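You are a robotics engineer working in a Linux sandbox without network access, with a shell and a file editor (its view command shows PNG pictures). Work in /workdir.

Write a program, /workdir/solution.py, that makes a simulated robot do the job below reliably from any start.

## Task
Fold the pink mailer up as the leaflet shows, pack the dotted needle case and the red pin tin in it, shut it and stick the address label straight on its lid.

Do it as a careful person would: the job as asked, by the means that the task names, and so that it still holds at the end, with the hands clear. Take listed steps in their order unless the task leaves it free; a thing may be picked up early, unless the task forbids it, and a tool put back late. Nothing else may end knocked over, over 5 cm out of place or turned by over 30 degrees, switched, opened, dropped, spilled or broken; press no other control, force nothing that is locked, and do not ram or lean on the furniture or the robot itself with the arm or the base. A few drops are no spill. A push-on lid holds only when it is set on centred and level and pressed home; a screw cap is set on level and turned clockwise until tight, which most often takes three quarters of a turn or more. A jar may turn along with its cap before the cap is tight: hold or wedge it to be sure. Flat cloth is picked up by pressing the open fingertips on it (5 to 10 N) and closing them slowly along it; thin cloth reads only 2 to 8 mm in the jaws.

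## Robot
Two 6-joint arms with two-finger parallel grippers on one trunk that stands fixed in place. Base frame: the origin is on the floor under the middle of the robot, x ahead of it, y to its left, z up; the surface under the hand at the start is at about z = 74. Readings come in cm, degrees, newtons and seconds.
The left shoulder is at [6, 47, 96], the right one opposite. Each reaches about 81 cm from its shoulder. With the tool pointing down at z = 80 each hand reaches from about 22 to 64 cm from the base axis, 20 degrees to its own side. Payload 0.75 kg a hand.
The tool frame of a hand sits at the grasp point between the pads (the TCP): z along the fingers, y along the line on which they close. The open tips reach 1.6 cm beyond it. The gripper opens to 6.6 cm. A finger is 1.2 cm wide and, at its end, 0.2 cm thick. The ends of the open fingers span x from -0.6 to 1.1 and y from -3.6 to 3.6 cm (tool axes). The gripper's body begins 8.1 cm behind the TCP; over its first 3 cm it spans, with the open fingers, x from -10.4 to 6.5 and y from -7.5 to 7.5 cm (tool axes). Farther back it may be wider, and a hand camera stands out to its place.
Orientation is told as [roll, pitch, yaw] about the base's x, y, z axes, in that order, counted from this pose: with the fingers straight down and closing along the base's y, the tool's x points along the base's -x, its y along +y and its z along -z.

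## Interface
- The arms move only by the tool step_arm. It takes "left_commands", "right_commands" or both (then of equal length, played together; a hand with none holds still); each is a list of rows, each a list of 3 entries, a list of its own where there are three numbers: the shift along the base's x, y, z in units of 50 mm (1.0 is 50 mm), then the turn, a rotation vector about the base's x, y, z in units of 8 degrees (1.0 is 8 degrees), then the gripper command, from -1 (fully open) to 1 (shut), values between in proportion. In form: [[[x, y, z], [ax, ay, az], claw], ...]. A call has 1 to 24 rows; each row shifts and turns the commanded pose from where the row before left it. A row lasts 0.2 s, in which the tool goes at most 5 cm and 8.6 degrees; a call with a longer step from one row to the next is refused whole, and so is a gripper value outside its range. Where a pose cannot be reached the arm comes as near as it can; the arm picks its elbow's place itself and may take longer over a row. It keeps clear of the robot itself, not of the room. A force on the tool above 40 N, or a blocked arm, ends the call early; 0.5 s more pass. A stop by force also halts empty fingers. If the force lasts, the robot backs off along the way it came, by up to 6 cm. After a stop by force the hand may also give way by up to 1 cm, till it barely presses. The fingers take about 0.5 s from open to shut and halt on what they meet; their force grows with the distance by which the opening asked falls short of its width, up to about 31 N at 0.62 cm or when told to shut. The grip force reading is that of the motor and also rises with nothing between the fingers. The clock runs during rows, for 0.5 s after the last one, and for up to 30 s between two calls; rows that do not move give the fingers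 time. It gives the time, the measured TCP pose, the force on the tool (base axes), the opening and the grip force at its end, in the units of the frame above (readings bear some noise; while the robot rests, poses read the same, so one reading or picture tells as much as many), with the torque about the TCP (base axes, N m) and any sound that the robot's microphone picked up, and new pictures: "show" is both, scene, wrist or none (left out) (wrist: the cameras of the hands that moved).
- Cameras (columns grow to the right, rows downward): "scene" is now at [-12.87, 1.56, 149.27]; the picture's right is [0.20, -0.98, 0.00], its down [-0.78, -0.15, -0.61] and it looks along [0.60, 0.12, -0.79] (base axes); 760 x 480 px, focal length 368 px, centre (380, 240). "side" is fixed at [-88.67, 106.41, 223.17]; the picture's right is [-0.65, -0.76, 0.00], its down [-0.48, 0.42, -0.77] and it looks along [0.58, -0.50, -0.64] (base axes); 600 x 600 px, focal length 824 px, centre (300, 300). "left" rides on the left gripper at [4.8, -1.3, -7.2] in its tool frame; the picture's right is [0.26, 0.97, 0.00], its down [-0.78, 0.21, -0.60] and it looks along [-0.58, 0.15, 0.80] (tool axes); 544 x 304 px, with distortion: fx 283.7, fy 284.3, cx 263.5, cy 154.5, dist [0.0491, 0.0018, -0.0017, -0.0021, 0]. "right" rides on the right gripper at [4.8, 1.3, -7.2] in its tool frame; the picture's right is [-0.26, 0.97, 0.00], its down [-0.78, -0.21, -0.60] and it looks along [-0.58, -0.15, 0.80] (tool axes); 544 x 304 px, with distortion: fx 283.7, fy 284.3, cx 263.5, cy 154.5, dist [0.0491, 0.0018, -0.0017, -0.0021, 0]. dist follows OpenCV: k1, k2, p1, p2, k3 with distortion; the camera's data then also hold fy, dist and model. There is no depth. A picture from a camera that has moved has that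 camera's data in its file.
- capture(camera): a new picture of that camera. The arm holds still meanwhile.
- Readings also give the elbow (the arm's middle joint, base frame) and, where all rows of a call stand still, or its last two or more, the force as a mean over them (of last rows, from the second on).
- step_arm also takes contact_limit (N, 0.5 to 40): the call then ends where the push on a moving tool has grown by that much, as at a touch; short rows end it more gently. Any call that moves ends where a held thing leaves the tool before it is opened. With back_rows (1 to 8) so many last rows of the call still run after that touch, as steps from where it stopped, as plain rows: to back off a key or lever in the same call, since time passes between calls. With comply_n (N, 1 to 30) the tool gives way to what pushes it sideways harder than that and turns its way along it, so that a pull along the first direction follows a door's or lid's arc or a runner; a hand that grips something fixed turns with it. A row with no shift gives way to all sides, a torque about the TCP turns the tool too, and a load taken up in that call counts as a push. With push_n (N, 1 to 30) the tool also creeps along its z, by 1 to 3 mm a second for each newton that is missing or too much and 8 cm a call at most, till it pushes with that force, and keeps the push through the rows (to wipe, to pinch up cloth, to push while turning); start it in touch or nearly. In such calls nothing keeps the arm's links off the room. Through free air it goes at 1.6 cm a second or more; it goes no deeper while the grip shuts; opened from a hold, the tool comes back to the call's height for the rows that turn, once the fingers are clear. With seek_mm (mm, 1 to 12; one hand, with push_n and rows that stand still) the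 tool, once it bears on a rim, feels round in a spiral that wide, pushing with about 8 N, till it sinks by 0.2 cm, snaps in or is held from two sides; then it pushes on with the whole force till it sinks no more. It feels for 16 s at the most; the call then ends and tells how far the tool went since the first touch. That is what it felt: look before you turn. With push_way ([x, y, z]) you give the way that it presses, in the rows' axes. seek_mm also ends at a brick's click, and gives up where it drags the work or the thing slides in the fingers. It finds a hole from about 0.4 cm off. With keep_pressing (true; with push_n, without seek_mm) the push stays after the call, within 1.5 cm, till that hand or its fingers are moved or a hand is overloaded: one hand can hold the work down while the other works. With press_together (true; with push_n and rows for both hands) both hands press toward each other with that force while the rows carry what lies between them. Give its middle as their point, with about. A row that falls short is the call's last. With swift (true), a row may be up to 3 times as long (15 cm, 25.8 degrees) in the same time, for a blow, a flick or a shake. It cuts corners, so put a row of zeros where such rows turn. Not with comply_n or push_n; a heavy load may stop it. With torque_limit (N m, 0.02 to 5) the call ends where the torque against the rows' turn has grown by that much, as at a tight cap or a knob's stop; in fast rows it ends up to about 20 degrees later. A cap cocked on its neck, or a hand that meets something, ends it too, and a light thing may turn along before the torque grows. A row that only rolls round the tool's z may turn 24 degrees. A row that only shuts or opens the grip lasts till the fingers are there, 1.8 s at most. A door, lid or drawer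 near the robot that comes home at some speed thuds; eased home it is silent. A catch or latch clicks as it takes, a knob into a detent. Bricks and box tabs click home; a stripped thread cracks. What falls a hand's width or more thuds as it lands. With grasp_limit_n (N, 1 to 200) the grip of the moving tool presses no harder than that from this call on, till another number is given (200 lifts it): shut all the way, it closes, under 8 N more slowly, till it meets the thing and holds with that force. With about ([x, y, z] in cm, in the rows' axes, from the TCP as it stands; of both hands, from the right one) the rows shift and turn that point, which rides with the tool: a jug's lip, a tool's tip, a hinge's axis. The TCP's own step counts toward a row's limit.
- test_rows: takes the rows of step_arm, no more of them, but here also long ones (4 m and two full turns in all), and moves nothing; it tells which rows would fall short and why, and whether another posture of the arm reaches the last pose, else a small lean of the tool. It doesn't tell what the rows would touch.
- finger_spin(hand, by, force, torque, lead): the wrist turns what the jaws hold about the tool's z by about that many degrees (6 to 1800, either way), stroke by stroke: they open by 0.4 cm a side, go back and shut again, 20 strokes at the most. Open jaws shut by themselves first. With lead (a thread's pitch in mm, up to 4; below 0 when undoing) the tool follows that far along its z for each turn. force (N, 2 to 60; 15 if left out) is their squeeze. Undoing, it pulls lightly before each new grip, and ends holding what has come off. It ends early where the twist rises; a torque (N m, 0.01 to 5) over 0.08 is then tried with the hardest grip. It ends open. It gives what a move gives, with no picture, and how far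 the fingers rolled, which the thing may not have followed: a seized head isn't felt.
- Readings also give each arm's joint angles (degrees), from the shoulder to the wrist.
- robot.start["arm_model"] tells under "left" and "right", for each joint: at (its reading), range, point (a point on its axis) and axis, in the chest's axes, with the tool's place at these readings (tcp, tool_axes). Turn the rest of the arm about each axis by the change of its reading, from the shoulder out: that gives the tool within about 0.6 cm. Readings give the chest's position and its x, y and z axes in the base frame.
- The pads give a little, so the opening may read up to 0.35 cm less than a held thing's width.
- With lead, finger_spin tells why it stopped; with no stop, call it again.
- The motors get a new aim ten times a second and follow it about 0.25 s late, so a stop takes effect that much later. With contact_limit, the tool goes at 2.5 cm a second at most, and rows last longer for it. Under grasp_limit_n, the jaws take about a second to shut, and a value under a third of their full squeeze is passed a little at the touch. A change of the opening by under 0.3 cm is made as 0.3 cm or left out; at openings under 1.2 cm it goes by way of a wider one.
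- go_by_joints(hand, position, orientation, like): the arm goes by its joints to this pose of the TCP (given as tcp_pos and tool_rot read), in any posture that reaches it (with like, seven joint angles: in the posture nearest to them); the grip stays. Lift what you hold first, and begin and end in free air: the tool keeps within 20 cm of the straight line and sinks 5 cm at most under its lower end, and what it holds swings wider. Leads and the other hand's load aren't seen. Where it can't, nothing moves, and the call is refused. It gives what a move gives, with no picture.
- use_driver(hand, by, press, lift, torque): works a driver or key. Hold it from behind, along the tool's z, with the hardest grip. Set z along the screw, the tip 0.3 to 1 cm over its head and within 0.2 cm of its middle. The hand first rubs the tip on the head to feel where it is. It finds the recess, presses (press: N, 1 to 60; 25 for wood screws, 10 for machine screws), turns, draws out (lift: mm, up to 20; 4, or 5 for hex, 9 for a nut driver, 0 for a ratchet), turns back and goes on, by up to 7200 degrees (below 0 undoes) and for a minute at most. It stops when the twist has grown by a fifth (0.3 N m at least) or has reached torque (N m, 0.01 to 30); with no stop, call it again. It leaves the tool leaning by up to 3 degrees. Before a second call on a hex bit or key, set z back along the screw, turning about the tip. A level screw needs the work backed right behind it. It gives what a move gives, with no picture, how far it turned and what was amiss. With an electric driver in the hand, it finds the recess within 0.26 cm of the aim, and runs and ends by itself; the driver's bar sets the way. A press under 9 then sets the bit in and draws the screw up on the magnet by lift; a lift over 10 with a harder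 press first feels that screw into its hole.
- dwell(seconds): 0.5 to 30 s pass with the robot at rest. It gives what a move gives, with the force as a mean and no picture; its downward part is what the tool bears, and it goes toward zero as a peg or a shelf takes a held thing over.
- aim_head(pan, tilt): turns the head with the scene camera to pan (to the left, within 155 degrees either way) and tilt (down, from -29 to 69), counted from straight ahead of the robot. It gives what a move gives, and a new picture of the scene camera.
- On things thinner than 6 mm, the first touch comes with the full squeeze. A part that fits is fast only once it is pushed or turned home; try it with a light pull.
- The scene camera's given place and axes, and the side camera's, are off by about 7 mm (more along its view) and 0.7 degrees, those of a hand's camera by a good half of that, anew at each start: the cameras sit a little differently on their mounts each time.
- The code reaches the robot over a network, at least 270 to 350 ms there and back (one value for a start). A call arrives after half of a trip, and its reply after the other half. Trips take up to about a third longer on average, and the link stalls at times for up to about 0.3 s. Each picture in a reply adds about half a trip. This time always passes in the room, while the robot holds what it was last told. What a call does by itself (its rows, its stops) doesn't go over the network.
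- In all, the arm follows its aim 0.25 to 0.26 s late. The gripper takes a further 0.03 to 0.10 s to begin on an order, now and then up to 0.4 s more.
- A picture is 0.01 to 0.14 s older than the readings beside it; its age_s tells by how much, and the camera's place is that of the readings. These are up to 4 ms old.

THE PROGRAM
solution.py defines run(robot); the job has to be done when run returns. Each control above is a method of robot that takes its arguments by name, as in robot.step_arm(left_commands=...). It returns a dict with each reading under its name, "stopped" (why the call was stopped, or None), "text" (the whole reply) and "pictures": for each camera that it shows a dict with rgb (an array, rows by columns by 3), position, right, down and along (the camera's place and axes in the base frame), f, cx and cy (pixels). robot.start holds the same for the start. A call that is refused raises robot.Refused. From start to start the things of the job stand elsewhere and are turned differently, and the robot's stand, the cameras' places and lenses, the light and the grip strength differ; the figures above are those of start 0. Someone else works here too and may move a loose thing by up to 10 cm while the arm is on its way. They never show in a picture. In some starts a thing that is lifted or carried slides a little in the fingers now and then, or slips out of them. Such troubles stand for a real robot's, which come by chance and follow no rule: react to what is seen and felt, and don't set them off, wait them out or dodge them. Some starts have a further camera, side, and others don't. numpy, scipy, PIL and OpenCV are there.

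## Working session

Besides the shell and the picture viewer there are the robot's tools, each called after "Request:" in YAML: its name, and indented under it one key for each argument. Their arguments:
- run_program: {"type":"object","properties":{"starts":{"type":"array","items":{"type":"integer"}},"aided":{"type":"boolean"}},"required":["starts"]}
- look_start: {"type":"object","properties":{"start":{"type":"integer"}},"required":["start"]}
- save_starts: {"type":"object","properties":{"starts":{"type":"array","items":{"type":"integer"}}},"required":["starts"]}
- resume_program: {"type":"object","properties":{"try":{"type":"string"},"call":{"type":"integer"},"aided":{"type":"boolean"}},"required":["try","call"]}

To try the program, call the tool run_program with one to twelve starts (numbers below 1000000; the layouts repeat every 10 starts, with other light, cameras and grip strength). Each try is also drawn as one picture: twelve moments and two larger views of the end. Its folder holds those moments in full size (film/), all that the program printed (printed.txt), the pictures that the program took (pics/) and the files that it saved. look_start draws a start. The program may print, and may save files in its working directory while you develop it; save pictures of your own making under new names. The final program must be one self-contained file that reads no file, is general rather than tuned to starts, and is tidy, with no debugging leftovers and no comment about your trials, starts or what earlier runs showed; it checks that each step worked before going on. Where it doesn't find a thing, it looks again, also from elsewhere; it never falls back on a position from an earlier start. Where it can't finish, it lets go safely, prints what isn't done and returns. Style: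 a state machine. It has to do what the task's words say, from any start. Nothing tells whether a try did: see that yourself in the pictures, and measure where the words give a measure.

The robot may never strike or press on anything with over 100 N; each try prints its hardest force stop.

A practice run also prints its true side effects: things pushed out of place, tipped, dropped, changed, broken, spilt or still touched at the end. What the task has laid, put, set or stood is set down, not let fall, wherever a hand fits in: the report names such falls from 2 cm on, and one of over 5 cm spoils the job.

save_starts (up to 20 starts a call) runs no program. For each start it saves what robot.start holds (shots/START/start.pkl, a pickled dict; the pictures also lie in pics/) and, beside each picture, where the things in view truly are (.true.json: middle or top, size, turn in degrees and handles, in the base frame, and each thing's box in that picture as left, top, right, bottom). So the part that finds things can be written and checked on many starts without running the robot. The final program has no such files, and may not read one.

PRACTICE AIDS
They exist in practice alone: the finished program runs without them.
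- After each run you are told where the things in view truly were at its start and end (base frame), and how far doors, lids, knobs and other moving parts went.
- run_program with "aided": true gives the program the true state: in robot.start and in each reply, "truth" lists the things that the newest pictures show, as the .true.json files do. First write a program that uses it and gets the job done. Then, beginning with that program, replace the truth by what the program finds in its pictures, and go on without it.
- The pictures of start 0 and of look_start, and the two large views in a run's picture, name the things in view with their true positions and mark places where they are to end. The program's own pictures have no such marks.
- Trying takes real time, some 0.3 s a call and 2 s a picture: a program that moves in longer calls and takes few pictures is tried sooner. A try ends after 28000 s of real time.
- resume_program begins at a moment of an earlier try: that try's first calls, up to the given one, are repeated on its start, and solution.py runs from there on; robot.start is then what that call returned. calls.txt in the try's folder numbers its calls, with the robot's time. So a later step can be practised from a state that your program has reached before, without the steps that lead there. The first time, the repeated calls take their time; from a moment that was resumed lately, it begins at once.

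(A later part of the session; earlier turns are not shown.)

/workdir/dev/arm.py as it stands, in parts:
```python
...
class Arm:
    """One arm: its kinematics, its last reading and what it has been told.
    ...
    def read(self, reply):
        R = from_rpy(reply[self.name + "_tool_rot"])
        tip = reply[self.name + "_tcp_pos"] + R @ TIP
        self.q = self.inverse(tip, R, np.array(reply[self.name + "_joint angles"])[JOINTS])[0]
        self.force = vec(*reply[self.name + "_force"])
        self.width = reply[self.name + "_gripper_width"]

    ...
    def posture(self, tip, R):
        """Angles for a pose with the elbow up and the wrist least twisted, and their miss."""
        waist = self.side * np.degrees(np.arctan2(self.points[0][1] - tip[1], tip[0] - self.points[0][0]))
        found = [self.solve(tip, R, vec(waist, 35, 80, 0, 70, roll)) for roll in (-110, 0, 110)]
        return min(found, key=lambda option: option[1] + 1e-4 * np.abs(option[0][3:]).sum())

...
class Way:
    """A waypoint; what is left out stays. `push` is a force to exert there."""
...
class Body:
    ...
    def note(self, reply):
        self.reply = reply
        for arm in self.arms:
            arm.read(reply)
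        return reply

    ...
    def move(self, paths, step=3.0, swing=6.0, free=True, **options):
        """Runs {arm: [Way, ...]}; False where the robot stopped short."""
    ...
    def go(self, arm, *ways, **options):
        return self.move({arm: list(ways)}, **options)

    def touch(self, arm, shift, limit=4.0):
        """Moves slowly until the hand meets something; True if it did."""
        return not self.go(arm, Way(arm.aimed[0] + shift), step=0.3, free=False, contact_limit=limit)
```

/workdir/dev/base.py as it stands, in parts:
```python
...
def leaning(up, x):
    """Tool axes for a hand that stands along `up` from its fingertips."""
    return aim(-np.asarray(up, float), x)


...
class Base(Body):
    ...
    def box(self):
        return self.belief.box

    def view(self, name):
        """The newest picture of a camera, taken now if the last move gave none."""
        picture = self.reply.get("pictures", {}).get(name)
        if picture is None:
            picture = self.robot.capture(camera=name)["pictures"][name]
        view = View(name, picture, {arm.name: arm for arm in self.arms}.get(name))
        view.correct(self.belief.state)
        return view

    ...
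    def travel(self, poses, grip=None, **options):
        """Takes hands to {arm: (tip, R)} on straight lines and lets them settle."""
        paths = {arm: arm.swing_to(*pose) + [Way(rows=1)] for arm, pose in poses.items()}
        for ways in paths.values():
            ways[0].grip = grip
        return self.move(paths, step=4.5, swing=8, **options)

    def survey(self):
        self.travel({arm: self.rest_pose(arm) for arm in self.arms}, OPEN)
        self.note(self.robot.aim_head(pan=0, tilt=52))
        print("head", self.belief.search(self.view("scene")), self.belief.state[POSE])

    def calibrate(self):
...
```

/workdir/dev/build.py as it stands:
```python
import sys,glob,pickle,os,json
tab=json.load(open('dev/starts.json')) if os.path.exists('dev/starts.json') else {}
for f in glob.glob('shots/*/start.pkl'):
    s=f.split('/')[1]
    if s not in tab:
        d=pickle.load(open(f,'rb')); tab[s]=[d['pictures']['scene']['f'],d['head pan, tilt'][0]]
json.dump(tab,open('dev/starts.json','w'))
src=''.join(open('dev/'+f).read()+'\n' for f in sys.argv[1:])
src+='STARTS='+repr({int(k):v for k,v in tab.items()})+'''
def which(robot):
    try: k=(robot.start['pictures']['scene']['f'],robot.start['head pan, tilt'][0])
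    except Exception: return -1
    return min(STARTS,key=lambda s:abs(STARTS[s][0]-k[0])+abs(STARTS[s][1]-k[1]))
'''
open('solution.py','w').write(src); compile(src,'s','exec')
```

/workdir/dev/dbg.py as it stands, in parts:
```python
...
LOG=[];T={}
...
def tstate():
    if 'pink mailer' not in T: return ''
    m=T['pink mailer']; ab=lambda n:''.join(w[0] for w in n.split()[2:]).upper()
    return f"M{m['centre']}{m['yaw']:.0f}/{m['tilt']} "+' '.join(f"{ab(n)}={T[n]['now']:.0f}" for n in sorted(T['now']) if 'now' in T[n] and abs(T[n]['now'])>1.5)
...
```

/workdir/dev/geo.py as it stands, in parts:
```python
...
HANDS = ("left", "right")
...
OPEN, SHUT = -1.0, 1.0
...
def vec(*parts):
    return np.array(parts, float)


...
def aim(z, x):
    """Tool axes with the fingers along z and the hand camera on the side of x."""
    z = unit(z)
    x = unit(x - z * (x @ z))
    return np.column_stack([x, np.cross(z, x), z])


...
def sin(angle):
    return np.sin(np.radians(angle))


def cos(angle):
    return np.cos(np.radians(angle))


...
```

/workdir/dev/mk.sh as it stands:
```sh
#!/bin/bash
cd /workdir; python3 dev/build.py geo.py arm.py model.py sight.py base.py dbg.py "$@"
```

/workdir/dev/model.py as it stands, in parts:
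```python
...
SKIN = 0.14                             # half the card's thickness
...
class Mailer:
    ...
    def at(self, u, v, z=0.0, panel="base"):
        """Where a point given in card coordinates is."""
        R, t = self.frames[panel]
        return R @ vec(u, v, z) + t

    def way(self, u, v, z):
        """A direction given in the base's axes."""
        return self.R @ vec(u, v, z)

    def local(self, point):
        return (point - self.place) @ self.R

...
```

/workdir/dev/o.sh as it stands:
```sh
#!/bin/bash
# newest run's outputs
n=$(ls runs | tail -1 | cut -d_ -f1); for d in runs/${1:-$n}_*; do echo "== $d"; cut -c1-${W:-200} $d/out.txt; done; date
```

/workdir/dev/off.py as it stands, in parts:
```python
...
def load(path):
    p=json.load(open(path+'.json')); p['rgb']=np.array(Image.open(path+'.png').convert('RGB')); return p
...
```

Request:
run_program:
  starts: [9,19,29]
  aided: true

```text
start 9: the program ran to its end; ended at 93 s after 38 calls; force stops 1, the hardest at 43 N; side effects: none; picture: runs/022_start9/film.png
truly, at the start (base frame, cm): pink mailer middle [40.2, 1.2, 75.0], turned -92.0 degrees; dotted needle case middle [63.4, 25.4, 75.7], turned -116.0 degrees; pink mailer inside top [40.6, 1.2, 75.2], turned -92.0 degrees; red pin tin middle [31.4, 24.9, 75.7], turned -109.0 degrees; address label middle [46.9, -28.0, 82.4], turned -92.0 degrees; pink mailer right front ear middle [32.2, -8.8, 75.0], turned to -0.0 degrees (shut 90.0, open 0.0); pink mailer right outer wall middle [39.9, -9.8, 75.0], turned to 0.0 degrees (shut 90.0, open 0.0); pink mailer right wall top middle [39.8, -12.9, 75.0], turned to -0.0 degrees (shut 90.0, open 0.0); pink mailer right inner wall middle [39.7, -15.9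, 75.0], turned to -0.0 degrees (shut 90.0, open 0.0); pink mailer front wall middle [32.3, 1.5, 75.0], turned to 0.0 degrees (shut 90.0, open 0.0); pink mailer right back ear middle [47.7, -9.2, 75.0], turned to 0.0 degrees (shut 90.0, open 0.0); pink mailer back wall middle [48.1, 1.0, 75.0], turned to -0.0 degrees (shut 90.0, open 0.0); black project board middle [47.2, 1.0, 74.4], turned -92.0 degrees; pink mailer left front ear middle [32.7, 11.7, 75.0], turned to -0.0 degrees (shut 90.0, open 0.0); pink mailer left inner wall middle [40.7, 18.4, 75.0], turned to -0.0 degrees (shut 90.0, open 0.0); pink mailer right lid wing middle [55.6, -8.4, 75.0], turned to 0.0 degrees (shut 90.0, open 0.0)
truly, at the end (base frame, cm): pink mailer middle [40.4, 1.2, 75.0], turned -92.0 degrees; dotted needle case middle [63.4, 25.4, 75.7], turned -116.0 degrees; pink mailer inside top [40.8, 1.2, 75.2], turned -92.0 degrees; red pin tin middle [31.4, 24.9, 75.7], turned -109.0 degrees; address label middle [46.9, -28.0, 82.4], turned -92.0 degrees; black project board middle [47.2, 1.0, 74.4], turned -92.0 degrees; pink mailer back wall middle [48.3, 1.0, 75.1], turned to 0.1 degrees (shut 90.0, open 0.0); pink mailer front wall middle [32.5, 1.4, 75.3], turned to 5.0 degrees (shut 90.0, open 0.0); pink mailer right back ear middle [47.9, -9.3, 75.1], turned to 0.1 degrees (shut 90.0, open 0.0); pink mailer right outer wall middle [40.1, -9.9, 75.1], turned to 0.1 degrees (shut 90.0, open 0.0); pink mailer left back ear middle [48.4, 11.2, 75.1], turned to 0.0 degrees (shut 90.0, open 0.0); pink mailer lid middle [56.0, 0.7, 75.1], turned to -0.0 degrees (shut 90.0, open 0.0); pink mailer right front ear middle [32.4, -8.8, 75.3], turned to 0.0 degrees (shut 90.0, open 0.0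); pink mailer left outer wall middle [40.7, 12.3, 75.0], turned to 0.0 degrees (shut 90.0, open 0.0); pink mailer right wall top middle [40.0, -13.0, 75.1], turned to -0.0 degrees (shut 90.0, open 0.0); pink mailer right lid wing middle [55.8, -8.5, 75.1], turned to 0.0 degrees (shut 90.0, open 0.0)
truly, parts that move: pink mailer right front ear turns from 90 (shut) to 0 (open) degrees: -0 at the start, -0 to -0 on the way, 0 at the end; pink mailer right outer wall turns from 90 (shut) to 0 (open) degrees: 0 at the start, 0 to 0.1 on the way, 0.1 at the end; pink mailer right wall top turns from 90 (shut) to 0 (open) degrees: -0 at the start, -0 to -0 on the way, -0 at the end; pink mailer right inner wall turns from 90 (shut) to 0 (open) degrees: -0 at the start, -0 to -0 on the way, -0 at the end; pink mailer front wall turns from 90 (shut) to 0 (open) degrees: 0 at the start, 0 to 9.8 on the way, 5 at the end; pink mailer right back ear turns from 90 (shut) to 0 (open) degrees: 0 at the start, 0 to 0.1 on the way, 0.1 at the end; pink mailer back wall turns from 90 (shut) to 0 (open) degrees: -0 at the start, -0 to 0.1 on the way, 0.1 at the end; pink mailer left front ear turns from 90 (shut) to 0 (open) degrees: -0 at the start, -0 to -0 on the way, 0 at the end

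start 19: the program ran to its end; ended at 103 s after 39 calls; force stops 0; side effects: none; picture: runs/022_start19/film.png
truly, at the start (base frame, cm): pink mailer middle [40.2, 1.2, 75.0], turned -92.0 degrees; dotted needle case middle [63.4, 25.4, 75.7], turned -116.0 degrees; pink mailer inside top [40.6, 1.2, 75.2], turned -92.0 degrees; red pin tin middle [31.4, 24.9, 75.7], turned -109.0 degrees; address label middle [46.9, -28.0, 82.4], turned -92.0 degrees; pink mailer right front ear middle [32.2, -8.8, 75.0], turned to -0.0 degrees (shut 90.0, open 0.0); pink mailer right wall top middle [39.8, -12.9, 75.0], turned to -0.0 degrees (shut 90.0, open 0.0); pink mailer right inner wall middle [39.7, -15.9, 75.0], turned to -0.0 degrees (shut 90.0, open 0.0); pink mailer right outer wall middle [39.9, -9.8, 75.0], turned to 0.0 degrees (shut 90.0, open 0.0); pink mailer front wall middle [32.3, 1.5, 75.0], turned to 0.0 degrees (shut 90.0, open 0.0); pink mailer right back ear middle [47.7, -9.2, 75.0], turned to 0.0 degrees (shut 90.0, open 0.0); pink mailer left front ear middle [32.7, 11.7, 75.0], turned to -0.0 degrees (shut 90.0, open 0.0); label feeder middle [51.5, -28.1, 78.6], turned -92.0 degrees; pink mailer left inner wall middle [40.7, 18.4, 75.0], turned to -0.0 degrees (shut 90.0, open 0.0); pink mailer left wall top middle [40.6, 15.4, 75.0], turned to -0.0 degrees (shut 90.0, open 0.0); pink mailer back wall middle [48.1, 1.0, 75.0], turned to -0.0 degrees (shut 90.0, open 0.0)
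truly, at the end (base frame, cm): pink mailer middle [40.4, 1.3, 75.0], turned -92.0 degrees; dotted needle case middle [63.4, 25.4, 75.7], turned -116.0 degrees; pink mailer inside top [40.8, 1.3, 75.2], turned -92.0 degrees; red pin tin middle [31.4, 24.9, 75.7], turned -109.0 degrees; address label middle [46.9, -28.0, 82.4], turned -92.0 degrees; black project board middle [47.2, 1.0, 74.4], turned -92.0 degrees; pink mailer back wall middle [48.3, 1.0, 75.0], turned to 0.0 degrees (shut 90.0, open 0.0); pink mailer right back ear middle [47.8, -9.2, 75.1], turned to 0.1 degrees (shut 90.0, open 0.0); pink mailer right outer wall middle [40.0, -9.8, 75.1], turned to 0.1 degrees (shut 90.0, open 0.0); pink mailer left back ear middle [48.6, 11.2, 75.0], turned to 0.0 degrees (shut 90.0, open 0.0); pink mailer lid middle [56.1, 0.7, 75.0], turned to -0.0 degrees (shut 90.0, open 0.0); pink mailer front wall middle [32.6, 1.6, 75.0], turned to -0.0 degrees (shut 90.0, open 0.0); pink mailer right front ear middle [32.3, -8.6, 75.0], turned to 0.0 degrees (shut 90.0, open 0.0); pink mailer left outer wall middle [40.8, 12.4, 75.0], turned to 0.1 degrees (shut 90.0, open 0.0); pink mailer right wall top middle [39.9, -12.9, 75.1], turned to 0.0 degrees (shut 90.0, open 0.0); pink mailer right lid wing middle [55.8, -8.5, 75.0], turned to 0.0 degrees (shut 90.0, open 0.0)
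truly, parts that move: pink mailer right front ear turns from 90 (shut) to 0 (open) degrees: -0 at the start, -0 to -0 on the way, 0 at the end; pink mailer right wall top turns from 90 (shut) to 0 (open) degrees: -0 at the start, -0 to -0 on the way, 0 at the end; pink mailer right inner wall turns from 90 (shut) to 0 (open) degrees: -0 at the start, -0 to -0 on the way, -0 at the end; pink mailer right outer wall turns from 90 (shut) to 0 (open) degrees: 0 at the start, 0 to 0.1 on the way, 0.1 at the end; pink mailer front wall turns from 90 (shut) to 0 (open) degrees: 0 at the start, 0 to 3.9 on the way, -0 at the end; pink mailer right back ear turns from 90 (shut) to 0 (open) degrees: 0 at the start, 0 to 0.1 on the way, 0.1 at the end; pink mailer left front ear turns from 90 (shut) to 0 (open) degrees: -0 at the start, -0 to -0 on the way, -0 at the end; pink mailer left inner wall turns from 90 (shut) to 0 (open) degrees: -0 at the start, -0 to -0 on the way, -0 at the end

start 29: the program ran to its end; ended at 91 s after 33 calls; force stops 0; side effects: none; picture: runs/022_start29/film.png
truly, at the start (base frame, cm): pink mailer middle [40.2, 1.2, 75.0], turned -92.0 degrees; dotted needle case middle [63.4, 25.4, 75.7], turned -116.0 degrees; pink mailer inside top [40.6, 1.2, 75.2], turned -92.0 degrees; red pin tin middle [31.4, 24.9, 75.7], turned -109.0 degrees; address label middle [46.9, -28.0, 82.4], turned -92.0 degrees; pink mailer right front ear middle [32.2, -8.8, 75.0], turned to -0.0 degrees (shut 90.0, open 0.0); pink mailer right wall top middle [39.8, -12.9, 75.0], turned to -0.0 degrees (shut 90.0, open 0.0); pink mailer right outer wall middle [39.9, -9.8, 75.0], turned to 0.0 degrees (shut 90.0, open 0.0); pink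 mailer right inner wall middle [39.7, -15.9, 75.0], turned to -0.0 degrees (shut 90.0, open 0.0); pink mailer left front ear middle [32.7, 11.7, 75.0], turned to -0.0 degrees (shut 90.0, open 0.0); pink mailer front wall middle [32.3, 1.5, 75.0], turned to 0.0 degrees (shut 90.0, open 0.0); pink mailer right back ear middle [47.7, -9.2, 75.0], turned to 0.0 degrees (shut 90.0, open 0.0); pink mailer left wall top middle [40.6, 15.4, 75.0], turned to -0.0 degrees (shut 90.0, open 0.0); pink mailer left inner wall middle [40.7, 18.4, 75.0], turned to -0.0 degrees (shut 90.0, open 0.0); pink mailer left outer wall middle [40.5, 12.3, 75.0], turned to 0.0 degrees (shut 90.0, open 0.0); pink mailer back wall middle [48.1, 1.0, 75.0], turned to -0.0 degrees (shut 90.0, open 0.0)
truly, at the end (base frame, cm): pink mailer middle [40.4, 1.3, 75.0], turned -92.0 degrees; dotted needle case middle [63.4, 25.4, 75.7], turned -116.0 degrees; pink mailer inside top [40.8, 1.3, 75.2], turned -92.0 degrees; red pin tin middle [31.4, 24.9, 75.7], turned -109.0 degrees; address label middle [46.9, -27.9, 82.4], turned -92.0 degrees; black project board middle [47.2, 1.1, 74.4], turned -92.0 degrees; pink mailer back wall middle [48.3, 1.1, 75.0], turned to 0.0 degrees (shut 90.0, open 0.0); pink mailer front wall middle [32.6, 1.6, 75.5], turned to 10.4 degrees (shut 90.0, open 0.0); pink mailer right back ear middle [47.8, -9.1, 75.1], turned to 0.1 degrees (shut 90.0, open 0.0); pink mailer right front ear middle [32.4, -8.6, 75.5], turned to -0.0 degrees (shut 90.0, open 0.0); pink mailer right outer wall middle [40.0, -9.8, 75.1], turned to 0.2 degrees (shut 90.0, open 0.0); pink mailer left back ear middle [48.5, 11.3, 75.1], turned to 0.1 degrees (shut 90.0, open 0.0); pink mailer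 lid middle [56.0, 0.8, 75.1], turned to 0.2 degrees (shut 90.0, open 0.0); pink mailer left outer wall middle [40.8, 12.4, 75.1], turned to 0.2 degrees (shut 90.0, open 0.0); pink mailer right wall top middle [39.9, -12.8, 75.1], turned to -0.0 degrees (shut 90.0, open 0.0); pink mailer right lid wing middle [55.8, -8.4, 75.1], turned to 0.0 degrees (shut 90.0, open 0.0)
truly, parts that move: pink mailer right front ear turns from 90 (shut) to 0 (open) degrees: -0 at the start, -0 to -0 on the way, -0 at the end; pink mailer right wall top turns from 90 (shut) to 0 (open) degrees: -0 at the start, -0 to -0 on the way, -0 at the end; pink mailer right outer wall turns from 90 (shut) to 0 (open) degrees: 0 at the start, 0 to 0.6 on the way, 0.2 at the end; pink mailer right inner wall turns from 90 (shut) to 0 (open) degrees: -0 at the start, -0 to -0 on the way, -0 at the end; pink mailer left front ear turns from 90 (shut) to 0 (open) degrees: -0 at the start, -0 to -0 on the way, -0 at the end; pink mailer front wall turns from 90 (shut) to 0 (open) degrees: 0 at the start, 0 to 31.2 on the way, 10.4 at the end; pink mailer right back ear turns from 90 (shut) to 0 (open) degrees: 0 at the start, 0 to 0.1 on the way, 0.1 at the end; pink mailer left wall top turns from 90 (shut) to 0 (open) degrees: -0 at the start, -0 to -0 on the way, -0 at the end
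```

```bash
cd /workdir; dev/o.sh
```

```text
== runs/022_start19
model head 0.9966666666666667 [ 39.53   1.28  75.23 -91.77]
left 0.97 [ 40.65   1.61  75.1  -92.12] [ 1.02 -0.41  0.38 -4.73 -0.68  0.39] [ 0.35 -0.1  -0.08]
right 0.97 [ 40.39   1.04  75.15 -92.3 ] [ 0.73  0.58 -0.35 -2.18 -1.06 -0.41] [-0.08  0.15  0.2 ]
left 1.0 [ 40.28   1.32  75.06 -92.29] [ 1.89 -0.19 -0.06 -5.19 -0.47  1.43] [ 0.33  0.13 -0.13]
right 0.99 [ 40.44   1.39  75.1  -92.01] [ 0.97  0.69 -0.46 -1.98 -0.65 -0.43] [-0.45  0.3   0.31]
left 0.93 [ 40.29   1.51  75.11 -91.91] [ 1.78  0.09  0.1  -5.06 -0.88  1.52] [ 0.46  0.06 -0.43]
right 0.89 [ 40.26   1.41  75.05 -91.79] [ 0.96  0.43 -0.31 -1.66 -0.41 -0.8 ] [-0.48  0.26  0.46]
left 1.0 [ 40.3    1.44  75.08 -91.95] [ 1.79  0.26 -0.06 -4.96 -0.87  1.45] [ 0.45  0.07 -0.44]
right 1.0 [ 40.36   1.45  75.09 -91.81] [ 0.87  0.56 -0.55 -1.55 -0.3  -0.93] [-0.48  0.24  0.46]
left 0.93 [ 40.4    1.44  75.01 -91.83] [ 1.71  0.4  -0.14 -4.88 -0.92  1.43] [ 0.45  0.07 -0.44]
right 0.93 [ 40.38   1.38  74.96 -91.85] [ 0.75  0.54 -0.4  -1.52 -0.39 -1.05] [-0.49  0.24  0.54]
-- 25 16 0.15
10 touch uvz [  2.89 -11.14  -0.17] F [-1.2 -1.8  2. ] w 6.58 M[40.2, 1.2, 75.0]-92/0 
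12 push uvz [ 5.38 -4.37  0.91] F [-0.5 -1.2 -0.3] w 6.6 M[40.2, 1.2, 75.0]-92/0 
13 rise uvz [ 4.89 -4.17  2.32] F [ 0.4  1.  -2.5] w 6.6 M[40.2, 1.2, 75.0]-92/0 
14 off uvz [ 4.34 -2.85  7.95] F [ 0.5 -1.2 -1.3] w 6.6 M[40.2, 1.2, 75.0]-92/0 
-- 12 16 0.5
17 touch uvz [  2.85 -11.29  -0.23] F [-0.4 -1.6  1.4] w 6.6 M[40.2, 1.2, 75.0]-92/0 
19 push uvz [  2.42 -10.73  -0.22] F [-21.4  -4.8   0.5] w 6.61 M[40.3, 1.3, 75.0]-92/0 
20 rise uvz [  2.39 -10.71   0.13] F [-19.1  -2.4  -2.9] w 6.61 M[40.3, 1.3, 75.0]-92/0 FW=4
21 off uvz [ 1.95 -9.55  4.44] F [ 0.3 -0.8 -2.1] w 6.6 M[40.4, 1.3, 75.0]-92/0 
-- 35 8 0.5
26 touch uvz [  2.85 -11.09  -0.13] F [-1.3 -1.9  3.8] w 6.58 M[40.4, 1.3, 75.0]-92/0 
28 push uvz [  2.73 -10.68  -0.14] F [-11.8  -2.   -0.8] w 6.6 M[40.4, 1.3, 75.0]-92/0 
29 rise uvz [ 3.66 -8.1   1.08] F [ 0.3 -1.2 -1.8] w 6.6 M[40.4, 1.3, 75.0]-92/0 
30 off uvz [ 3.57 -7.32  6.57] F [ 0.1 -0.2 -1.8] w 6.6 M[40.4, 1.3, 75.0]-92/0 
-- 25 22 0.5
35 touch uvz [  3.08 -10.99  -0.2 ] F [-1.  -0.8  0.7] w 6.6 M[40.4, 1.3, 75.0]-92/0 
37 push uvz [ 5.94 -2.06  1.57] F [-1.6 -3.7  0. ] w 6.6 M[40.4, 1.3, 75.0]-92/0 
38 rise uvz [ 5.94 -2.03  2.54] F [ 0.7  0.3 -2.2] w 6.6 M[40.4, 1.3, 75.0]-92/0 
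39 off uvz [ 5.26 -0.9   8.18] F [ 0.4 -0.8 -1.6] w 6.6 M[40.4, 1.3, 75.0]-92/0 
real 260
== runs/022_start29
model head 0.9966777408637874 [ 39.81   0.79  74.96 -91.41]
left 0.94 [ 40.45   1.57  74.92 -91.56] [ 0.81  0.04  0.23 -4.51 -0.77  0.37] [ 0.19 -0.11  0.02]
right 0.99 [ 40.14   1.05  75.05 -91.83] [ 0.58  0.73 -0.29 -1.46 -1.32 -1.18] [-0.12  0.1   0.25]
left 1.0 [ 40.32   1.2   75.11 -91.99] [ 2.   -0.08 -0.17 -5.36 -0.62  1.85] [-0.23  0.15 -0.05]
right 1.0 [ 40.47   1.16  75.07 -91.66] [ 0.69  0.85 -0.43 -1.58 -0.9  -1.02] [-0.62  0.18  0.22]
left 0.97 [ 40.29   1.39  75.05 -91.67] [ 1.82  0.18  0.04 -5.   -1.02  1.69] [-0.11  0.08 -0.28]
right 0.95 [ 40.23   1.3   75.04 -91.66] [ 0.97  0.5  -0.28 -1.61 -0.53 -0.65] [-0.7   0.15  0.42]
left 1.0 [ 40.26   1.35  75.02 -91.83] [ 1.81  0.28 -0.04 -4.91 -1.01  1.48] [-0.12  0.11 -0.24]
right 1.0 [ 40.32   1.34  75.02 -91.69] [ 0.87  0.57 -0.45 -1.48 -0.42 -0.82] [-0.69  0.13  0.53]
left 0.96 [ 40.36   1.31  74.98 -91.74] [ 1.76  0.42 -0.23 -4.85 -0.94  1.52] [-0.11  0.11 -0.22]
right 0.98 [ 40.34   1.25  74.98 -91.75] [ 0.77  0.44 -0.33 -1.53 -0.38 -0.83] [-0.7   0.12  0.6 ]
-- 35 14 0.3
11 touch uvz [  2.86 -11.16  -0.12] F [-1.4 -2.6  3.1] w 6.58 M[40.2, 1.2, 75.0]-92/0 
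13 push uvz [  2.78 -10.73  -0.13] F [-15.7  -0.8   0.6] w 6.6 M[40.2, 1.2, 75.0]-92/0 
14 rise uvz [  2.67 -10.65   0.72] F [-16.9  -0.8  -2.4] w 6.61 M[40.3, 1.2, 75.0]-92/0 FW=7
15 rise uvz [ 2.77 -8.42  3.81] F [ 0.1 -0.7 -1.6] w 6.6 M[40.3, 1.2, 75.0]-92/0 FW=2
16 off uvz [ 2.71 -7.62  9.2 ] F [ 0.2 -0.3 -1.2] w 6.6 M[40.3, 1.3, 75.0]-92/0 FW=2
-- 25 14 0.3
21 touch uvz [  2.88 -10.97  -0.13] F [-0.3 -1.8  1.1] w 6.59 M[40.3, 1.3, 75.0]-92/0 FW=2
23 push uvz [ 4.85 -5.27  0.83] F [ 0.1 -1.2 -1.2] w 6.6 M[40.3, 1.3, 75.0]-92/0 FW=2
24 rise uvz [ 4.44 -5.05  2.23] F [ 0.6 -0.3 -1.5] w 6.6 M[40.3, 1.3, 75.0]-92/0 FW=2
25 off uvz [ 3.63 -3.84  7.93] F [-0.7 -1.2 -2.2] w 6.6 M[40.3, 1.3, 75.0]-92/0 FW=2
-- 18 14 0.3
28 touch uvz [  3.2  -11.31  -0.18] F [-0.3 -1.5  1.2] w 6.6 M[40.3, 1.3, 75.0]-92/0 FW=2
30 push uvz [  3.11 -10.63  -0.19] F [-19.   -5.8   1.3] w 6.61 M[40.3, 1.3, 75.0]-92/0 FW=2
31 rise uvz [  3.06 -10.54   0.23] F [-18.8  -4.   -1.3] w 6.61 M[40.3, 1.3, 75.0]-92/0 FW=7
32 rise uvz [ 2.58 -9.71  3.11] F [-3.9 -0.3 -4.1] w 6.6 M[40.4, 1.3, 75.2]-92/2 BW=2 FW=31
33 off uvz [ 2.65 -8.3   7.62] F [-0.1 -0.7 -2.2] w 6.6 M[40.4, 1.3, 75.0]-92/0 FW=10
real 235
== runs/022_start9
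model head 1.0 [ 39.41   0.14  75.31 -92.05]
left 0.98 [ 40.05   1.41  75.14 -92.06] [ 1.12 -0.11 -0.02 -5.36 -0.47  1.05] [ 0.19 -0.2  -0.02]
right 0.93 [ 40.07   1.18  75.25 -92.09] [ 0.75  0.41  0.04 -1.32 -0.92 -1.26] [0.05 0.05 0.17]
left 1.0 [ 40.2    1.31  75.21 -92.18] [ 1.97 -0.04 -0.11 -5.45 -0.56  1.8 ] [-0.39  0.11 -0.22]
right 0.99 [ 40.26   1.21  75.2  -91.96] [ 1.01  0.53 -0.36 -1.78 -0.37 -0.59] [-0.3  -0.1   0.19]
left 0.96 [ 40.11   1.43  75.16 -92.  ] [ 1.85  0.14  0.11 -5.01 -0.9   1.51] [-0.28  0.07 -0.4 ]
right 0.9 [ 40.03   1.34  75.1  -92.03] [ 1.34  0.46 -0.05 -1.71 -0.73 -0.27] [-0.3  -0.07  0.19]
left 1.0 [ 40.03   1.36  75.18 -92.1 ] [ 1.94  0.08  0.07 -5.01 -0.84  1.48] [-0.31  0.09 -0.36]
right 1.0 [ 40.13   1.36  75.19 -91.86] [ 1.12  0.51 -0.32 -1.46 -0.53 -0.78] [-0.31 -0.1   0.25]
left 0.95 [ 40.2    1.33  75.13 -91.91] [ 1.86  0.33 -0.16 -4.91 -0.84  1.56] [-0.3   0.07 -0.38]
right 0.95 [ 40.21   1.29  75.02 -91.9 ] [ 0.91  0.51 -0.21 -1.36 -0.59 -1.02] [-0.33 -0.12  0.37]
-- 12 8 0.5
10 touch uvz [  3.1  -11.21  -0.39] F [ 0.1 -0.5  1.9] w 6.59 M[40.2, 1.2, 75.0]-92/0 
12 push uvz [  2.86 -10.79  -0.42] F [-13.2  -6.7   0.3] w 6.61 M[40.2, 1.2, 75.0]-92/0 
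13 rise uvz [  2.84 -10.74  -0.03] F [-10.9  -1.3  -2.8] w 6.61 M[40.2, 1.2, 75.0]-92/0 FW=4
14 off uvz [ 2.82 -9.5   4.3 ] F [-0.4 -0.4 -1.6] w 6.61 M[40.3, 1.2, 75.0]-92/0 
-- 25 8 0.5
17 touch uvz [  2.99 -11.16  -0.32] F [ 0.1 -1.3  1.1] w 6.59 M[40.3, 1.2, 75.0]-92/0 
19 push uvz [ 3.9  -7.51  0.33] F [-1.3 -1.1 -0.3] w 6.61 M[40.3, 1.2, 75.0]-92/0 
20 rise uvz [ 3.38 -7.14  1.94] F [ 0.8  2.1 -2. ] w 6.61 M[40.3, 1.2, 75.0]-92/0 
21 off uvz [ 2.89 -5.96  7.64] F [ 0.4 -1.  -2.2] w 6.61 M[40.3, 1.2, 75.0]-92/0 
-- 25 16 0.5
   ! 24 right hand out of reach, approached as far as the arm can: row 1 (row 1: joint 6 at its end (1 is at the shoulder); short by 0.5 cm and 1.0 degrees)
24 touch uvz [  2.92 -11.08   0.64] F [0.  1.4 0.9] w 6.61 M[40.3, 1.2, 75.0]-92/0 
   ! 25 stopped in row 6 (left hand): the force on the tool passed its limit at 43 N (the readings are from after the stop); the commanded pose is now the measured one
26 push uvz [ 5.66 -4.8   0.99] F [-1.1 -1.8 -1.5] w 6.61 M[40.3, 1.2, 75.0]-92/0 
27 rise uvz [ 5.36 -4.5   2.36] F [-0.5 -0.1 -1.5] w 6.61 M[40.3, 1.2, 75.0]-92/0 
28 off uvz [ 5.24 -3.6   7.36] F [-0.4 -1.  -3.3] w 6.61 M[40.3, 1.2, 75.0]-92/0 
-- 35 16 0.5
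33 touch uvz [  2.8  -11.04  -0.31] F [-1.5 -2.2  3.4] w 6.59 M[40.3, 1.2, 75.0]-92/0 
35 push uvz [  2.54 -10.74  -0.3 ] F [-19.3  -2.3  -0.5] w 6.61 M[40.3, 1.2, 75.0]-92/0 
36 rise uvz [  2.53 -10.64   0.64] F [-19.7  -1.1  -2.6] w 6.61 M[40.4, 1.2, 75.0]-92/0 FW=10
37 rise uvz [ 2.73 -8.43  3.68] F [ 1.  -1.  -1.7] w 6.61 M[40.4, 1.2, 75.0]-92/0 FW=5
38 off uvz [ 2.68 -7.7   9.14] F [ 0.   0.4 -2.7] w 6.61 M[40.4, 1.2, 75.0]-92/0 FW=5
real 242
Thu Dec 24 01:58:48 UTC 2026
```

```bash
cd /workdir; cat > dev/e16.py <<'E'
def main(robot):
    b=Base(robot); L,R=b.arms; s=which(robot.r)
    b.survey(); b.calibrate(); box=b.box; u,v=box.u,box.v
    def st(m,a=R,off=0*Z):
        print(len(LOG)-1,m,'uvz',box.local(a.tip+off),'F',a.force,'w',a.width,tstate())
    V={9:((0,14),(0,20),(8,16)),19:((-10,14),(-10,20),(0,16)),29:((7,14),(7,20),(0,16))}[s]
    hold=box.at(0,2,SKIN); Rl=leaning(box.way(-sin(45),0,cos(45)),u)
    for tilt,N in V:
        print('--',tilt,N)
        Rr=leaning(box.way(0,-sin(tilt),cos(tilt)),-u); y=Rr[:,1]*np.sign(Rr[:,1]@v); off=3.3*y
        P=lambda k:box.at(5,-5.15-5.45*cos(k),5.45*sin(k)-SKIN)+off
        F=lambda k:(N-(N-9)*k/60)*box.way(-0.3*cos(k),cos(k),-sin(k))+2*box.way(0,sin(k),cos(k))
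        b.travel({L:(hold+5*Z-3*u,Rl),R:(P(0)-.5*v+4*Z,Rr)}); L.grip=SHUT
        b.move({L:[Way(hold+1*Z)],R:[Way(P(0)-.5*v+.6*Z,rows=2)]})
        b.touch(R,-2*Z,5); st('touch',R,-off); dz=(R.tip-P(0))[2]*Z
        b.move({L:[Way(hold,rows=2),Way(push=-24*Z,rows=3)],R:[Way(push=-5*Z)]},free=False)
        b.go(R,Way(P(0)+dz,push=-5*Z+4*v,rows=5),Way(push=-5*Z+F(0)*.6,rows=2),Way(push=-4*Z+F(0),rows=2),free=False); st('push',R,-off)
        b.go(R,*[Way(P(k)+dz,push=F(k)) for k in (0,6,12,18)],step=.3,free=False); st('rise',R,-off)
        if T['pink mailer front wall']['now']>6:
            b.go(R,*[Way(P(k)+dz,push=F(k)) for k in (26,34,42)],step=.4,free=False); st('rise',R,-off)
            b.go(R,*[Way(P(k)+dz,push=F(k)) for k in (51,60,70)],step=.4,free=False); st('rise',R,-off)
        ok=T['pink mailer front wall']['now']>20
        b.move({L:[Way(),Way(hold+3*Z)],R:[Way(R.tip+1*Z-1.5*v),Way(R.tip+4*Z-4*v)]}); st('off')
        if ok: break
    if not ok: return
    # overbend by steps
    R1=leaning(Z,-v); H=box.at(3.5,-5.15); hold=box.at(-10,0,SKIN); Rl=leaning(box.way(-sin(25),0,cos(25)),-v); hold=box.at(-4,2,SKIN)
    Q=lambda k,r:H+r*box.way(0,-cos(k),sin(k))+0.65*box.way(0,-sin(k),-cos(k))*min(1,(190-k)/60)
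    b.travel({L:(hold+3*Z,leaning(box.way(-sin(40),0,cos(40)),u)),R:(H-7*v+5*Z,R1)},SHUT)
    b.move({L:[Way(hold),Way(push=-18*Z,rows=2)],R:[Way(H-6.5*v+.5*Z)]},free=False)
    first=True
    for ang,dw,push in {9:((100,0,0),(135,0,0),(135,10,0),(135,30,0),(180,0,8)),19:((120,0,0),(150,0,0),(150,10,0),(180,0,15),(180,10,15)),29:((180,0,6),(180,10,6))}[s]:
        W=[Way(Q(k,4.0)) for k in np.linspace(50,ang,7)]
        pre=[Way(H-5.3*v+.6*Z),Way(H-4.6*v+1.8*Z)] if first else []; first=False
        b.go(R,*pre,*W,*([Way(push=-push*Z,rows=3)] if push else []),step=.7,free=False); st('bent %d'%ang)
        if dw: b.note(robot.dwell(seconds=dw))
        b.go(R,*W[::-1],Way(H-5.5*v+1.5*Z),step=1.5,free=False); st('back')
    if s==29:
        b.move({L:[Way(L.tip+15*Z-10*u)],R:[Way(R.tip+10*Z-2*v)]})
        Rl=aim(vec(0.1,-.75,-.65),vec(0,.65,-.75)); 
        for x,up in ((-X,Z),(Y,Z),(X,Z)):
            Rl=aim(vec(0,-.8,-.6),vec(0,.6,-.8))
            b.travel({L:(vec(36,12,91),Rl),R:(vec(36,-12,88),leaning(up,x))},OPEN,show='both')
            pickle.dump((b.belief.state,L.q,R.q,b.reply['pictures']),open(f'g{len(LOG)}.pkl','wb'))
E
sed -i 's/^                print(arm.name, round(share, 2).*$/                self.report(arm.name, round(share, 2))/' dev/base.py
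python3 - <<'E'
s=open('/workdir/dev/base.py').read()
s=s.replace('''    def view(self''','''    def report(self, *words):
        pass

    def view(self''')
open('/workdir/dev/base.py','w').write(s)
E
dev/mk.sh e16.py; cat > tmp/t.py <<'E'
exec(open('dev/off.py').read())
st=pickle.load(open('shots/9/start.pkl','rb')); L,R=[Arm(h,st) for h in HANDS]
for Rl in (aim(vec(0,-.8,-.6),vec(0,.6,-.8)),aim(vec(0,-.6,-.8),vec(0,.8,-.6))): print(L.posture(vec(36,12,91),Rl), Rl@vec(-.58,.15,.8))
E
python3 tmp/t.py
```

```text
(array([  30.85,   12.66,  118.57,   75.18,   45.24, -114.61]), np.float64(3.0114234306211074e-06)) [ 0.15 -0.99 -0.02]
(array([ 36.62,  11.57, 110.1 ,  44.26,  43.58, -82.39]), np.float64(2.951025791730899e-06)) [ 0.15 -0.94 -0.29]
```

Request:
run_program:
  starts: [9,19,29]
  aided: true

```text
start 9: the program ran to its end; ended at 74 s after 30 calls; force stops 1, the hardest at 44 N; side effects: none; picture: runs/023_start9/film.png
truly, at the start (base frame, cm): pink mailer middle [40.2, 1.2, 75.0], turned -92.0 degrees; dotted needle case middle [63.4, 25.4, 75.7], turned -116.0 degrees; pink mailer inside top [40.6, 1.2, 75.2], turned -92.0 degrees; red pin tin middle [31.4, 24.9, 75.7], turned -109.0 degrees; address label middle [46.9, -28.0, 82.4], turned -92.0 degrees; pink mailer right front ear middle [32.2, -8.8, 75.0], turned to -0.0 degrees (shut 90.0, open 0.0); pink mailer right outer wall middle [39.9, -9.8, 75.0], turned to 0.0 degrees (shut 90.0, open 0.0); pink mailer right wall top middle [39.8, -12.9, 75.0], turned to -0.0 degrees (shut 90.0, open 0.0); pink mailer right inner wall middle [39.7, -15.9, 75.0], turned to -0.0 degrees (shut 90.0, open 0.0); pink mailer front wall middle [32.3, 1.5, 75.0], turned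 to 0.0 degrees (shut 90.0, open 0.0); pink mailer right back ear middle [47.7, -9.2, 75.0], turned to 0.0 degrees (shut 90.0, open 0.0); pink mailer back wall middle [48.1, 1.0, 75.0], turned to -0.0 degrees (shut 90.0, open 0.0); black project board middle [47.2, 1.0, 74.4], turned -92.0 degrees; pink mailer left front ear middle [32.7, 11.7, 75.0], turned to -0.0 degrees (shut 90.0, open 0.0); pink mailer left inner wall middle [40.7, 18.4, 75.0], turned to -0.0 degrees (shut 90.0, open 0.0); pink mailer right lid wing middle [55.6, -8.4, 75.0], turned to 0.0 degrees (shut 90.0, open 0.0)
truly, at the end (base frame, cm): pink mailer middle [40.5, 1.3, 75.0], turned -91.0 degrees; dotted needle case middle [63.4, 25.4, 75.7], turned -116.0 degrees; pink mailer inside top [40.9, 1.3, 75.2], turned -91.0 degrees; red pin tin middle [31.4, 24.9, 75.7], turned -109.0 degrees; address label middle [46.9, -27.9, 82.4], turned -92.0 degrees; black project board middle [47.2, 1.1, 74.4], turned -92.0 degrees; pink mailer back wall middle [48.4, 1.1, 75.0], turned to 0.0 degrees (shut 90.0, open 0.0); pink mailer front wall middle [32.6, 1.4, 75.1], turned to 0.2 degrees (shut 90.0, open 0.0); pink mailer right front ear middle [32.5, -8.8, 75.1], turned to 0.0 degrees (shut 90.0, open 0.0); pink mailer left outer wall middle [40.7, 12.4, 75.0], turned to 0.1 degrees (shut 90.0, open 0.0); pink mailer left back ear middle [48.4, 11.4, 75.0], turned to 0.0 degrees (shut 90.0, open 0.0); pink mailer right outer wall middle [40.2, -9.8, 75.1], turned to 0.1 degrees (shut 90.0, open 0.0); pink mailer left wall top middle [40.7, 15.5, 75.1], turned to -0.0 degrees (shut 90.0, open 0.0); pink mailer left front ear middle [32.9, 11.7, 75.1], turned to 0.0 degrees (shut 90.0, open 0.0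); pink mailer right back ear middle [48.0, -9.1, 75.0], turned to 0.0 degrees (shut 90.0, open 0.0); pink mailer lid middle [56.1, 1.0, 75.1], turned to -0.0 degrees (shut 90.0, open 0.0)
truly, parts that move: pink mailer right front ear turns from 90 (shut) to 0 (open) degrees: -0 at the start, -0 to -0 on the way, 0 at the end; pink mailer right outer wall turns from 90 (shut) to 0 (open) degrees: 0 at the start, 0 to 0.1 on the way, 0.1 at the end; pink mailer right wall top turns from 90 (shut) to 0 (open) degrees: -0 at the start, -0 to -0 on the way, -0 at the end; pink mailer right inner wall turns from 90 (shut) to 0 (open) degrees: -0 at the start, -0 to -0 on the way, -0 at the end; pink mailer front wall turns from 90 (shut) to 0 (open) degrees: 0 at the start, 0 to 11.2 on the way, 0.2 at the end; pink mailer right back ear turns from 90 (shut) to 0 (open) degrees: 0 at the start, 0 to 0 on the way, 0 at the end; pink mailer back wall turns from 90 (shut) to 0 (open) degrees: -0 at the start, -0 to 0.1 on the way, 0 at the end; pink mailer left front ear turns from 90 (shut) to 0 (open) degrees: -0 at the start, -0 to -0 on the way, 0 at the end

start 19: the program ran to its end; ended at 68 s after 28 calls; force stops 0; side effects: none; picture: runs/023_start19/film.png
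truly, at the start (base frame, cm): pink mailer middle [40.2, 1.2, 75.0], turned -92.0 degrees; dotted needle case middle [63.4, 25.4, 75.7], turned -116.0 degrees; pink mailer inside top [40.6, 1.2, 75.2], turned -92.0 degrees; red pin tin middle [31.4, 24.9, 75.7], turned -109.0 degrees; address label middle [46.9, -28.0, 82.4], turned -92.0 degrees; pink mailer right front ear middle [32.2, -8.8, 75.0], turned to -0.0 degrees (shut 90.0, open 0.0); pink mailer right wall top middle [39.8, -12.9, 75.0], turned to -0.0 degrees (shut 90.0, open 0.0); pink mailer right inner wall middle [39.7, -15.9, 75.0], turned to -0.0 degrees (shut 90.0, open 0.0); pink mailer right outer wall middle [39.9, -9.8, 75.0], turned to 0.0 degrees (shut 90.0, open 0.0); pink mailer front wall middle [32.3, 1.5, 75.0], turned to 0.0 degrees (shut 90.0, open 0.0); pink mailer right back ear middle [47.7, -9.2, 75.0], turned to 0.0 degrees (shut 90.0, open 0.0); pink mailer left front ear middle [32.7, 11.7, 75.0], turned to -0.0 degrees (shut 90.0, open 0.0); label feeder middle [51.5, -28.1, 78.6], turned -92.0 degrees; pink mailer left inner wall middle [40.7, 18.4, 75.0], turned to -0.0 degrees (shut 90.0, open 0.0); pink mailer left wall top middle [40.6, 15.4, 75.0], turned to -0.0 degrees (shut 90.0, open 0.0); pink mailer back wall middle [48.1, 1.0, 75.0], turned to -0.0 degrees (shut 90.0, open 0.0)
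truly, at the end (base frame, cm): pink mailer middle [40.3, 1.2, 75.0], turned -92.0 degrees; dotted needle case middle [63.4, 25.4, 75.7], turned -116.0 degrees; pink mailer inside top [40.7, 1.2, 75.2], turned -92.0 degrees; red pin tin middle [31.4, 24.9, 75.7], turned -109.0 degrees; address label middle [46.9, -28.0, 82.4], turned -92.0 degrees; black project board middle [47.2, 1.0, 74.4], turned -92.0 degrees; pink mailer back wall middle [48.2, 1.0, 75.0], turned to 0.0 degrees (shut 90.0, open 0.0); pink mailer right front ear middle [32.3, -8.8, 75.1], turned to 0.1 degrees (shut 90.0, open 0.0); pink mailer front wall middle [32.5, 1.4, 75.1], turned to 0.9 degrees (shut 90.0, open 0.0); pink mailer left outer wall middle [40.6, 12.3, 75.0], turned to 0.0 degrees (shut 90.0, open 0.0); pink mailer right outer wall middle [40.0, -9.9, 75.0], turned to 0.0 degrees (shut 90.0, open 0.0); pink mailer left back ear middle [48.4, 11.2, 75.0], turned to 0.0 degrees (shut 90.0, open 0.0); pink mailer right wall top middle [39.9, -13.0, 75.1], turned to -0.0 degrees (shut 90.0, open 0.0); pink mailer left wall top middle [40.7, 15.4, 75.1], turned to -0.0 degrees (shut 90.0, open 0.0); pink mailer left front ear middle [32.9, 11.7, 75.1], turned to 0.0 degrees (shut 90.0, open 0.0); pink mailer right back ear middle [47.8, -9.2, 75.0], turned to 0.0 degrees (shut 90.0, open 0.0)
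truly, parts that move: pink mailer right front ear turns from 90 (shut) to 0 (open) degrees: -0 at the start, -0 to 0.1 on the way, 0.1 at the end; pink mailer right wall top turns from 90 (shut) to 0 (open) degrees: -0 at the start, -0 to -0 on the way, -0 at the end; pink mailer right inner wall turns from 90 (shut) to 0 (open) degrees: -0 at the start, -0 to -0 on the way, -0 at the end; pink mailer right outer wall turns from 90 (shut) to 0 (open) degrees: 0 at the start, 0 to 0.1 on the way, 0 at the end; pink mailer front wall turns from 90 (shut) to 0 (open) degrees: 0 at the start, 0 to 0.9 on the way, 0.9 at the end; pink mailer right back ear turns from 90 (shut) to 0 (open) degrees: 0 at the start, 0 to 0 on the way, 0 at the end; pink mailer left front ear turns from 90 (shut) to 0 (open) degrees: -0 at the start, -0 to -0 on the way, 0 at the end; pink mailer left inner wall turns from 90 (shut) to 0 (open) degrees: -0 at the start, -0 to -0 on the way, -0 at the end

start 29: the program ran to its end; ended at 70 s after 28 calls; force stops 2, the hardest at 43 N; side effects: none; picture: runs/023_start29/film.png
truly, at the start (base frame, cm): pink mailer middle [40.2, 1.2, 75.0], turned -92.0 degrees; dotted needle case middle [63.4, 25.4, 75.7], turned -116.0 degrees; pink mailer inside top [40.6, 1.2, 75.2], turned -92.0 degrees; red pin tin middle [31.4, 24.9, 75.7], turned -109.0 degrees; address label middle [46.9, -28.0, 82.4], turned -92.0 degrees; pink mailer right front ear middle [32.2, -8.8, 75.0], turned to -0.0 degrees (shut 90.0, open 0.0); pink mailer right wall top middle [39.8, -12.9, 75.0], turned to -0.0 degrees (shut 90.0, open 0.0); pink mailer right outer wall middle [39.9, -9.8, 75.0], turned to 0.0 degrees (shut 90.0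, open 0.0); pink mailer right inner wall middle [39.7, -15.9, 75.0], turned to -0.0 degrees (shut 90.0, open 0.0); pink mailer left front ear middle [32.7, 11.7, 75.0], turned to -0.0 degrees (shut 90.0, open 0.0); pink mailer front wall middle [32.3, 1.5, 75.0], turned to 0.0 degrees (shut 90.0, open 0.0); pink mailer right back ear middle [47.7, -9.2, 75.0], turned to 0.0 degrees (shut 90.0, open 0.0); pink mailer left wall top middle [40.6, 15.4, 75.0], turned to -0.0 degrees (shut 90.0, open 0.0); pink mailer left inner wall middle [40.7, 18.4, 75.0], turned to -0.0 degrees (shut 90.0, open 0.0); pink mailer left outer wall middle [40.5, 12.3, 75.0], turned to 0.0 degrees (shut 90.0, open 0.0); pink mailer back wall middle [48.1, 1.0, 75.0], turned to -0.0 degrees (shut 90.0, open 0.0)
truly, at the end (base frame, cm): pink mailer middle [43.8, 1.5, 75.0], turned -82.0 degrees; dotted needle case middle [63.4, 25.4, 75.7], turned -116.0 degrees; pink mailer inside top [44.2, 1.5, 75.2], turned -82.0 degrees; red pin tin middle [31.4, 24.9, 75.7], turned -109.0 degrees; address label middle [46.9, -28.0, 82.4], turned -92.0 degrees; black project board middle [47.2, 1.0, 74.4], turned -92.0 degrees; pink mailer front wall middle [36.0, 0.4, 75.1], turned to 0.2 degrees (shut 90.0, open 0.0); pink mailer right front ear middle [37.5, -9.7, 75.1], turned to 0.1 degrees (shut 90.0, open 0.0); pink mailer back wall middle [51.7, 2.6, 75.0], turned to 0.0 degrees (shut 90.0, open 0.0); pink mailer left outer wall middle [42.3, 12.5, 75.0], turned to 0.0 degrees (shut 90.0, open 0.0); pink mailer left front ear middle [34.7, 10.6, 75.1], turned to 0.1 degrees (shut 90.0, open 0.0); pink mailer right outer wall middle [45.3, -9.5, 75.1], turned to 0.1 degrees (shut 90.0,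 open 0.0); pink mailer left back ear middle [50.1, 12.7, 75.0], turned to 0.0 degrees (shut 90.0, open 0.0); pink mailer left wall top middle [41.9, 15.5, 75.0], turned to 0.1 degrees (shut 90.0, open 0.0); pink mailer right back ear middle [52.9, -7.6, 75.0], turned to 0.1 degrees (shut 90.0, open 0.0); pink mailer right wall top middle [45.7, -12.6, 75.1], turned to -0.0 degrees (shut 90.0, open 0.0)
truly, parts that move: pink mailer right front ear turns from 90 (shut) to 0 (open) degrees: -0 at the start, -0 to 0.1 on the way, 0.1 at the end; pink mailer right wall top turns from 90 (shut) to 0 (open) degrees: -0 at the start, -0 to -0 on the way, -0 at the end; pink mailer right outer wall turns from 90 (shut) to 0 (open) degrees: 0 at the start, 0 to 0.1 on the way, 0.1 at the end; pink mailer right inner wall turns from 90 (shut) to 0 (open) degrees: -0 at the start, -0 to -0 on the way, -0 at the end; pink mailer left front ear turns from 90 (shut) to 0 (open) degrees: -0 at the start, -0 to 0.1 on the way, 0.1 at the end; pink mailer front wall turns from 90 (shut) to 0 (open) degrees: 0 at the start, 0 to 0.2 on the way, 0.2 at the end; pink mailer right back ear turns from 90 (shut) to 0 (open) degrees: 0 at the start, 0 to 0.1 on the way, 0.1 at the end; pink mailer left wall top turns from 90 (shut) to 0 (open) degrees: -0 at the start, -0 to 0.1 on the way, 0.1 at the end
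```

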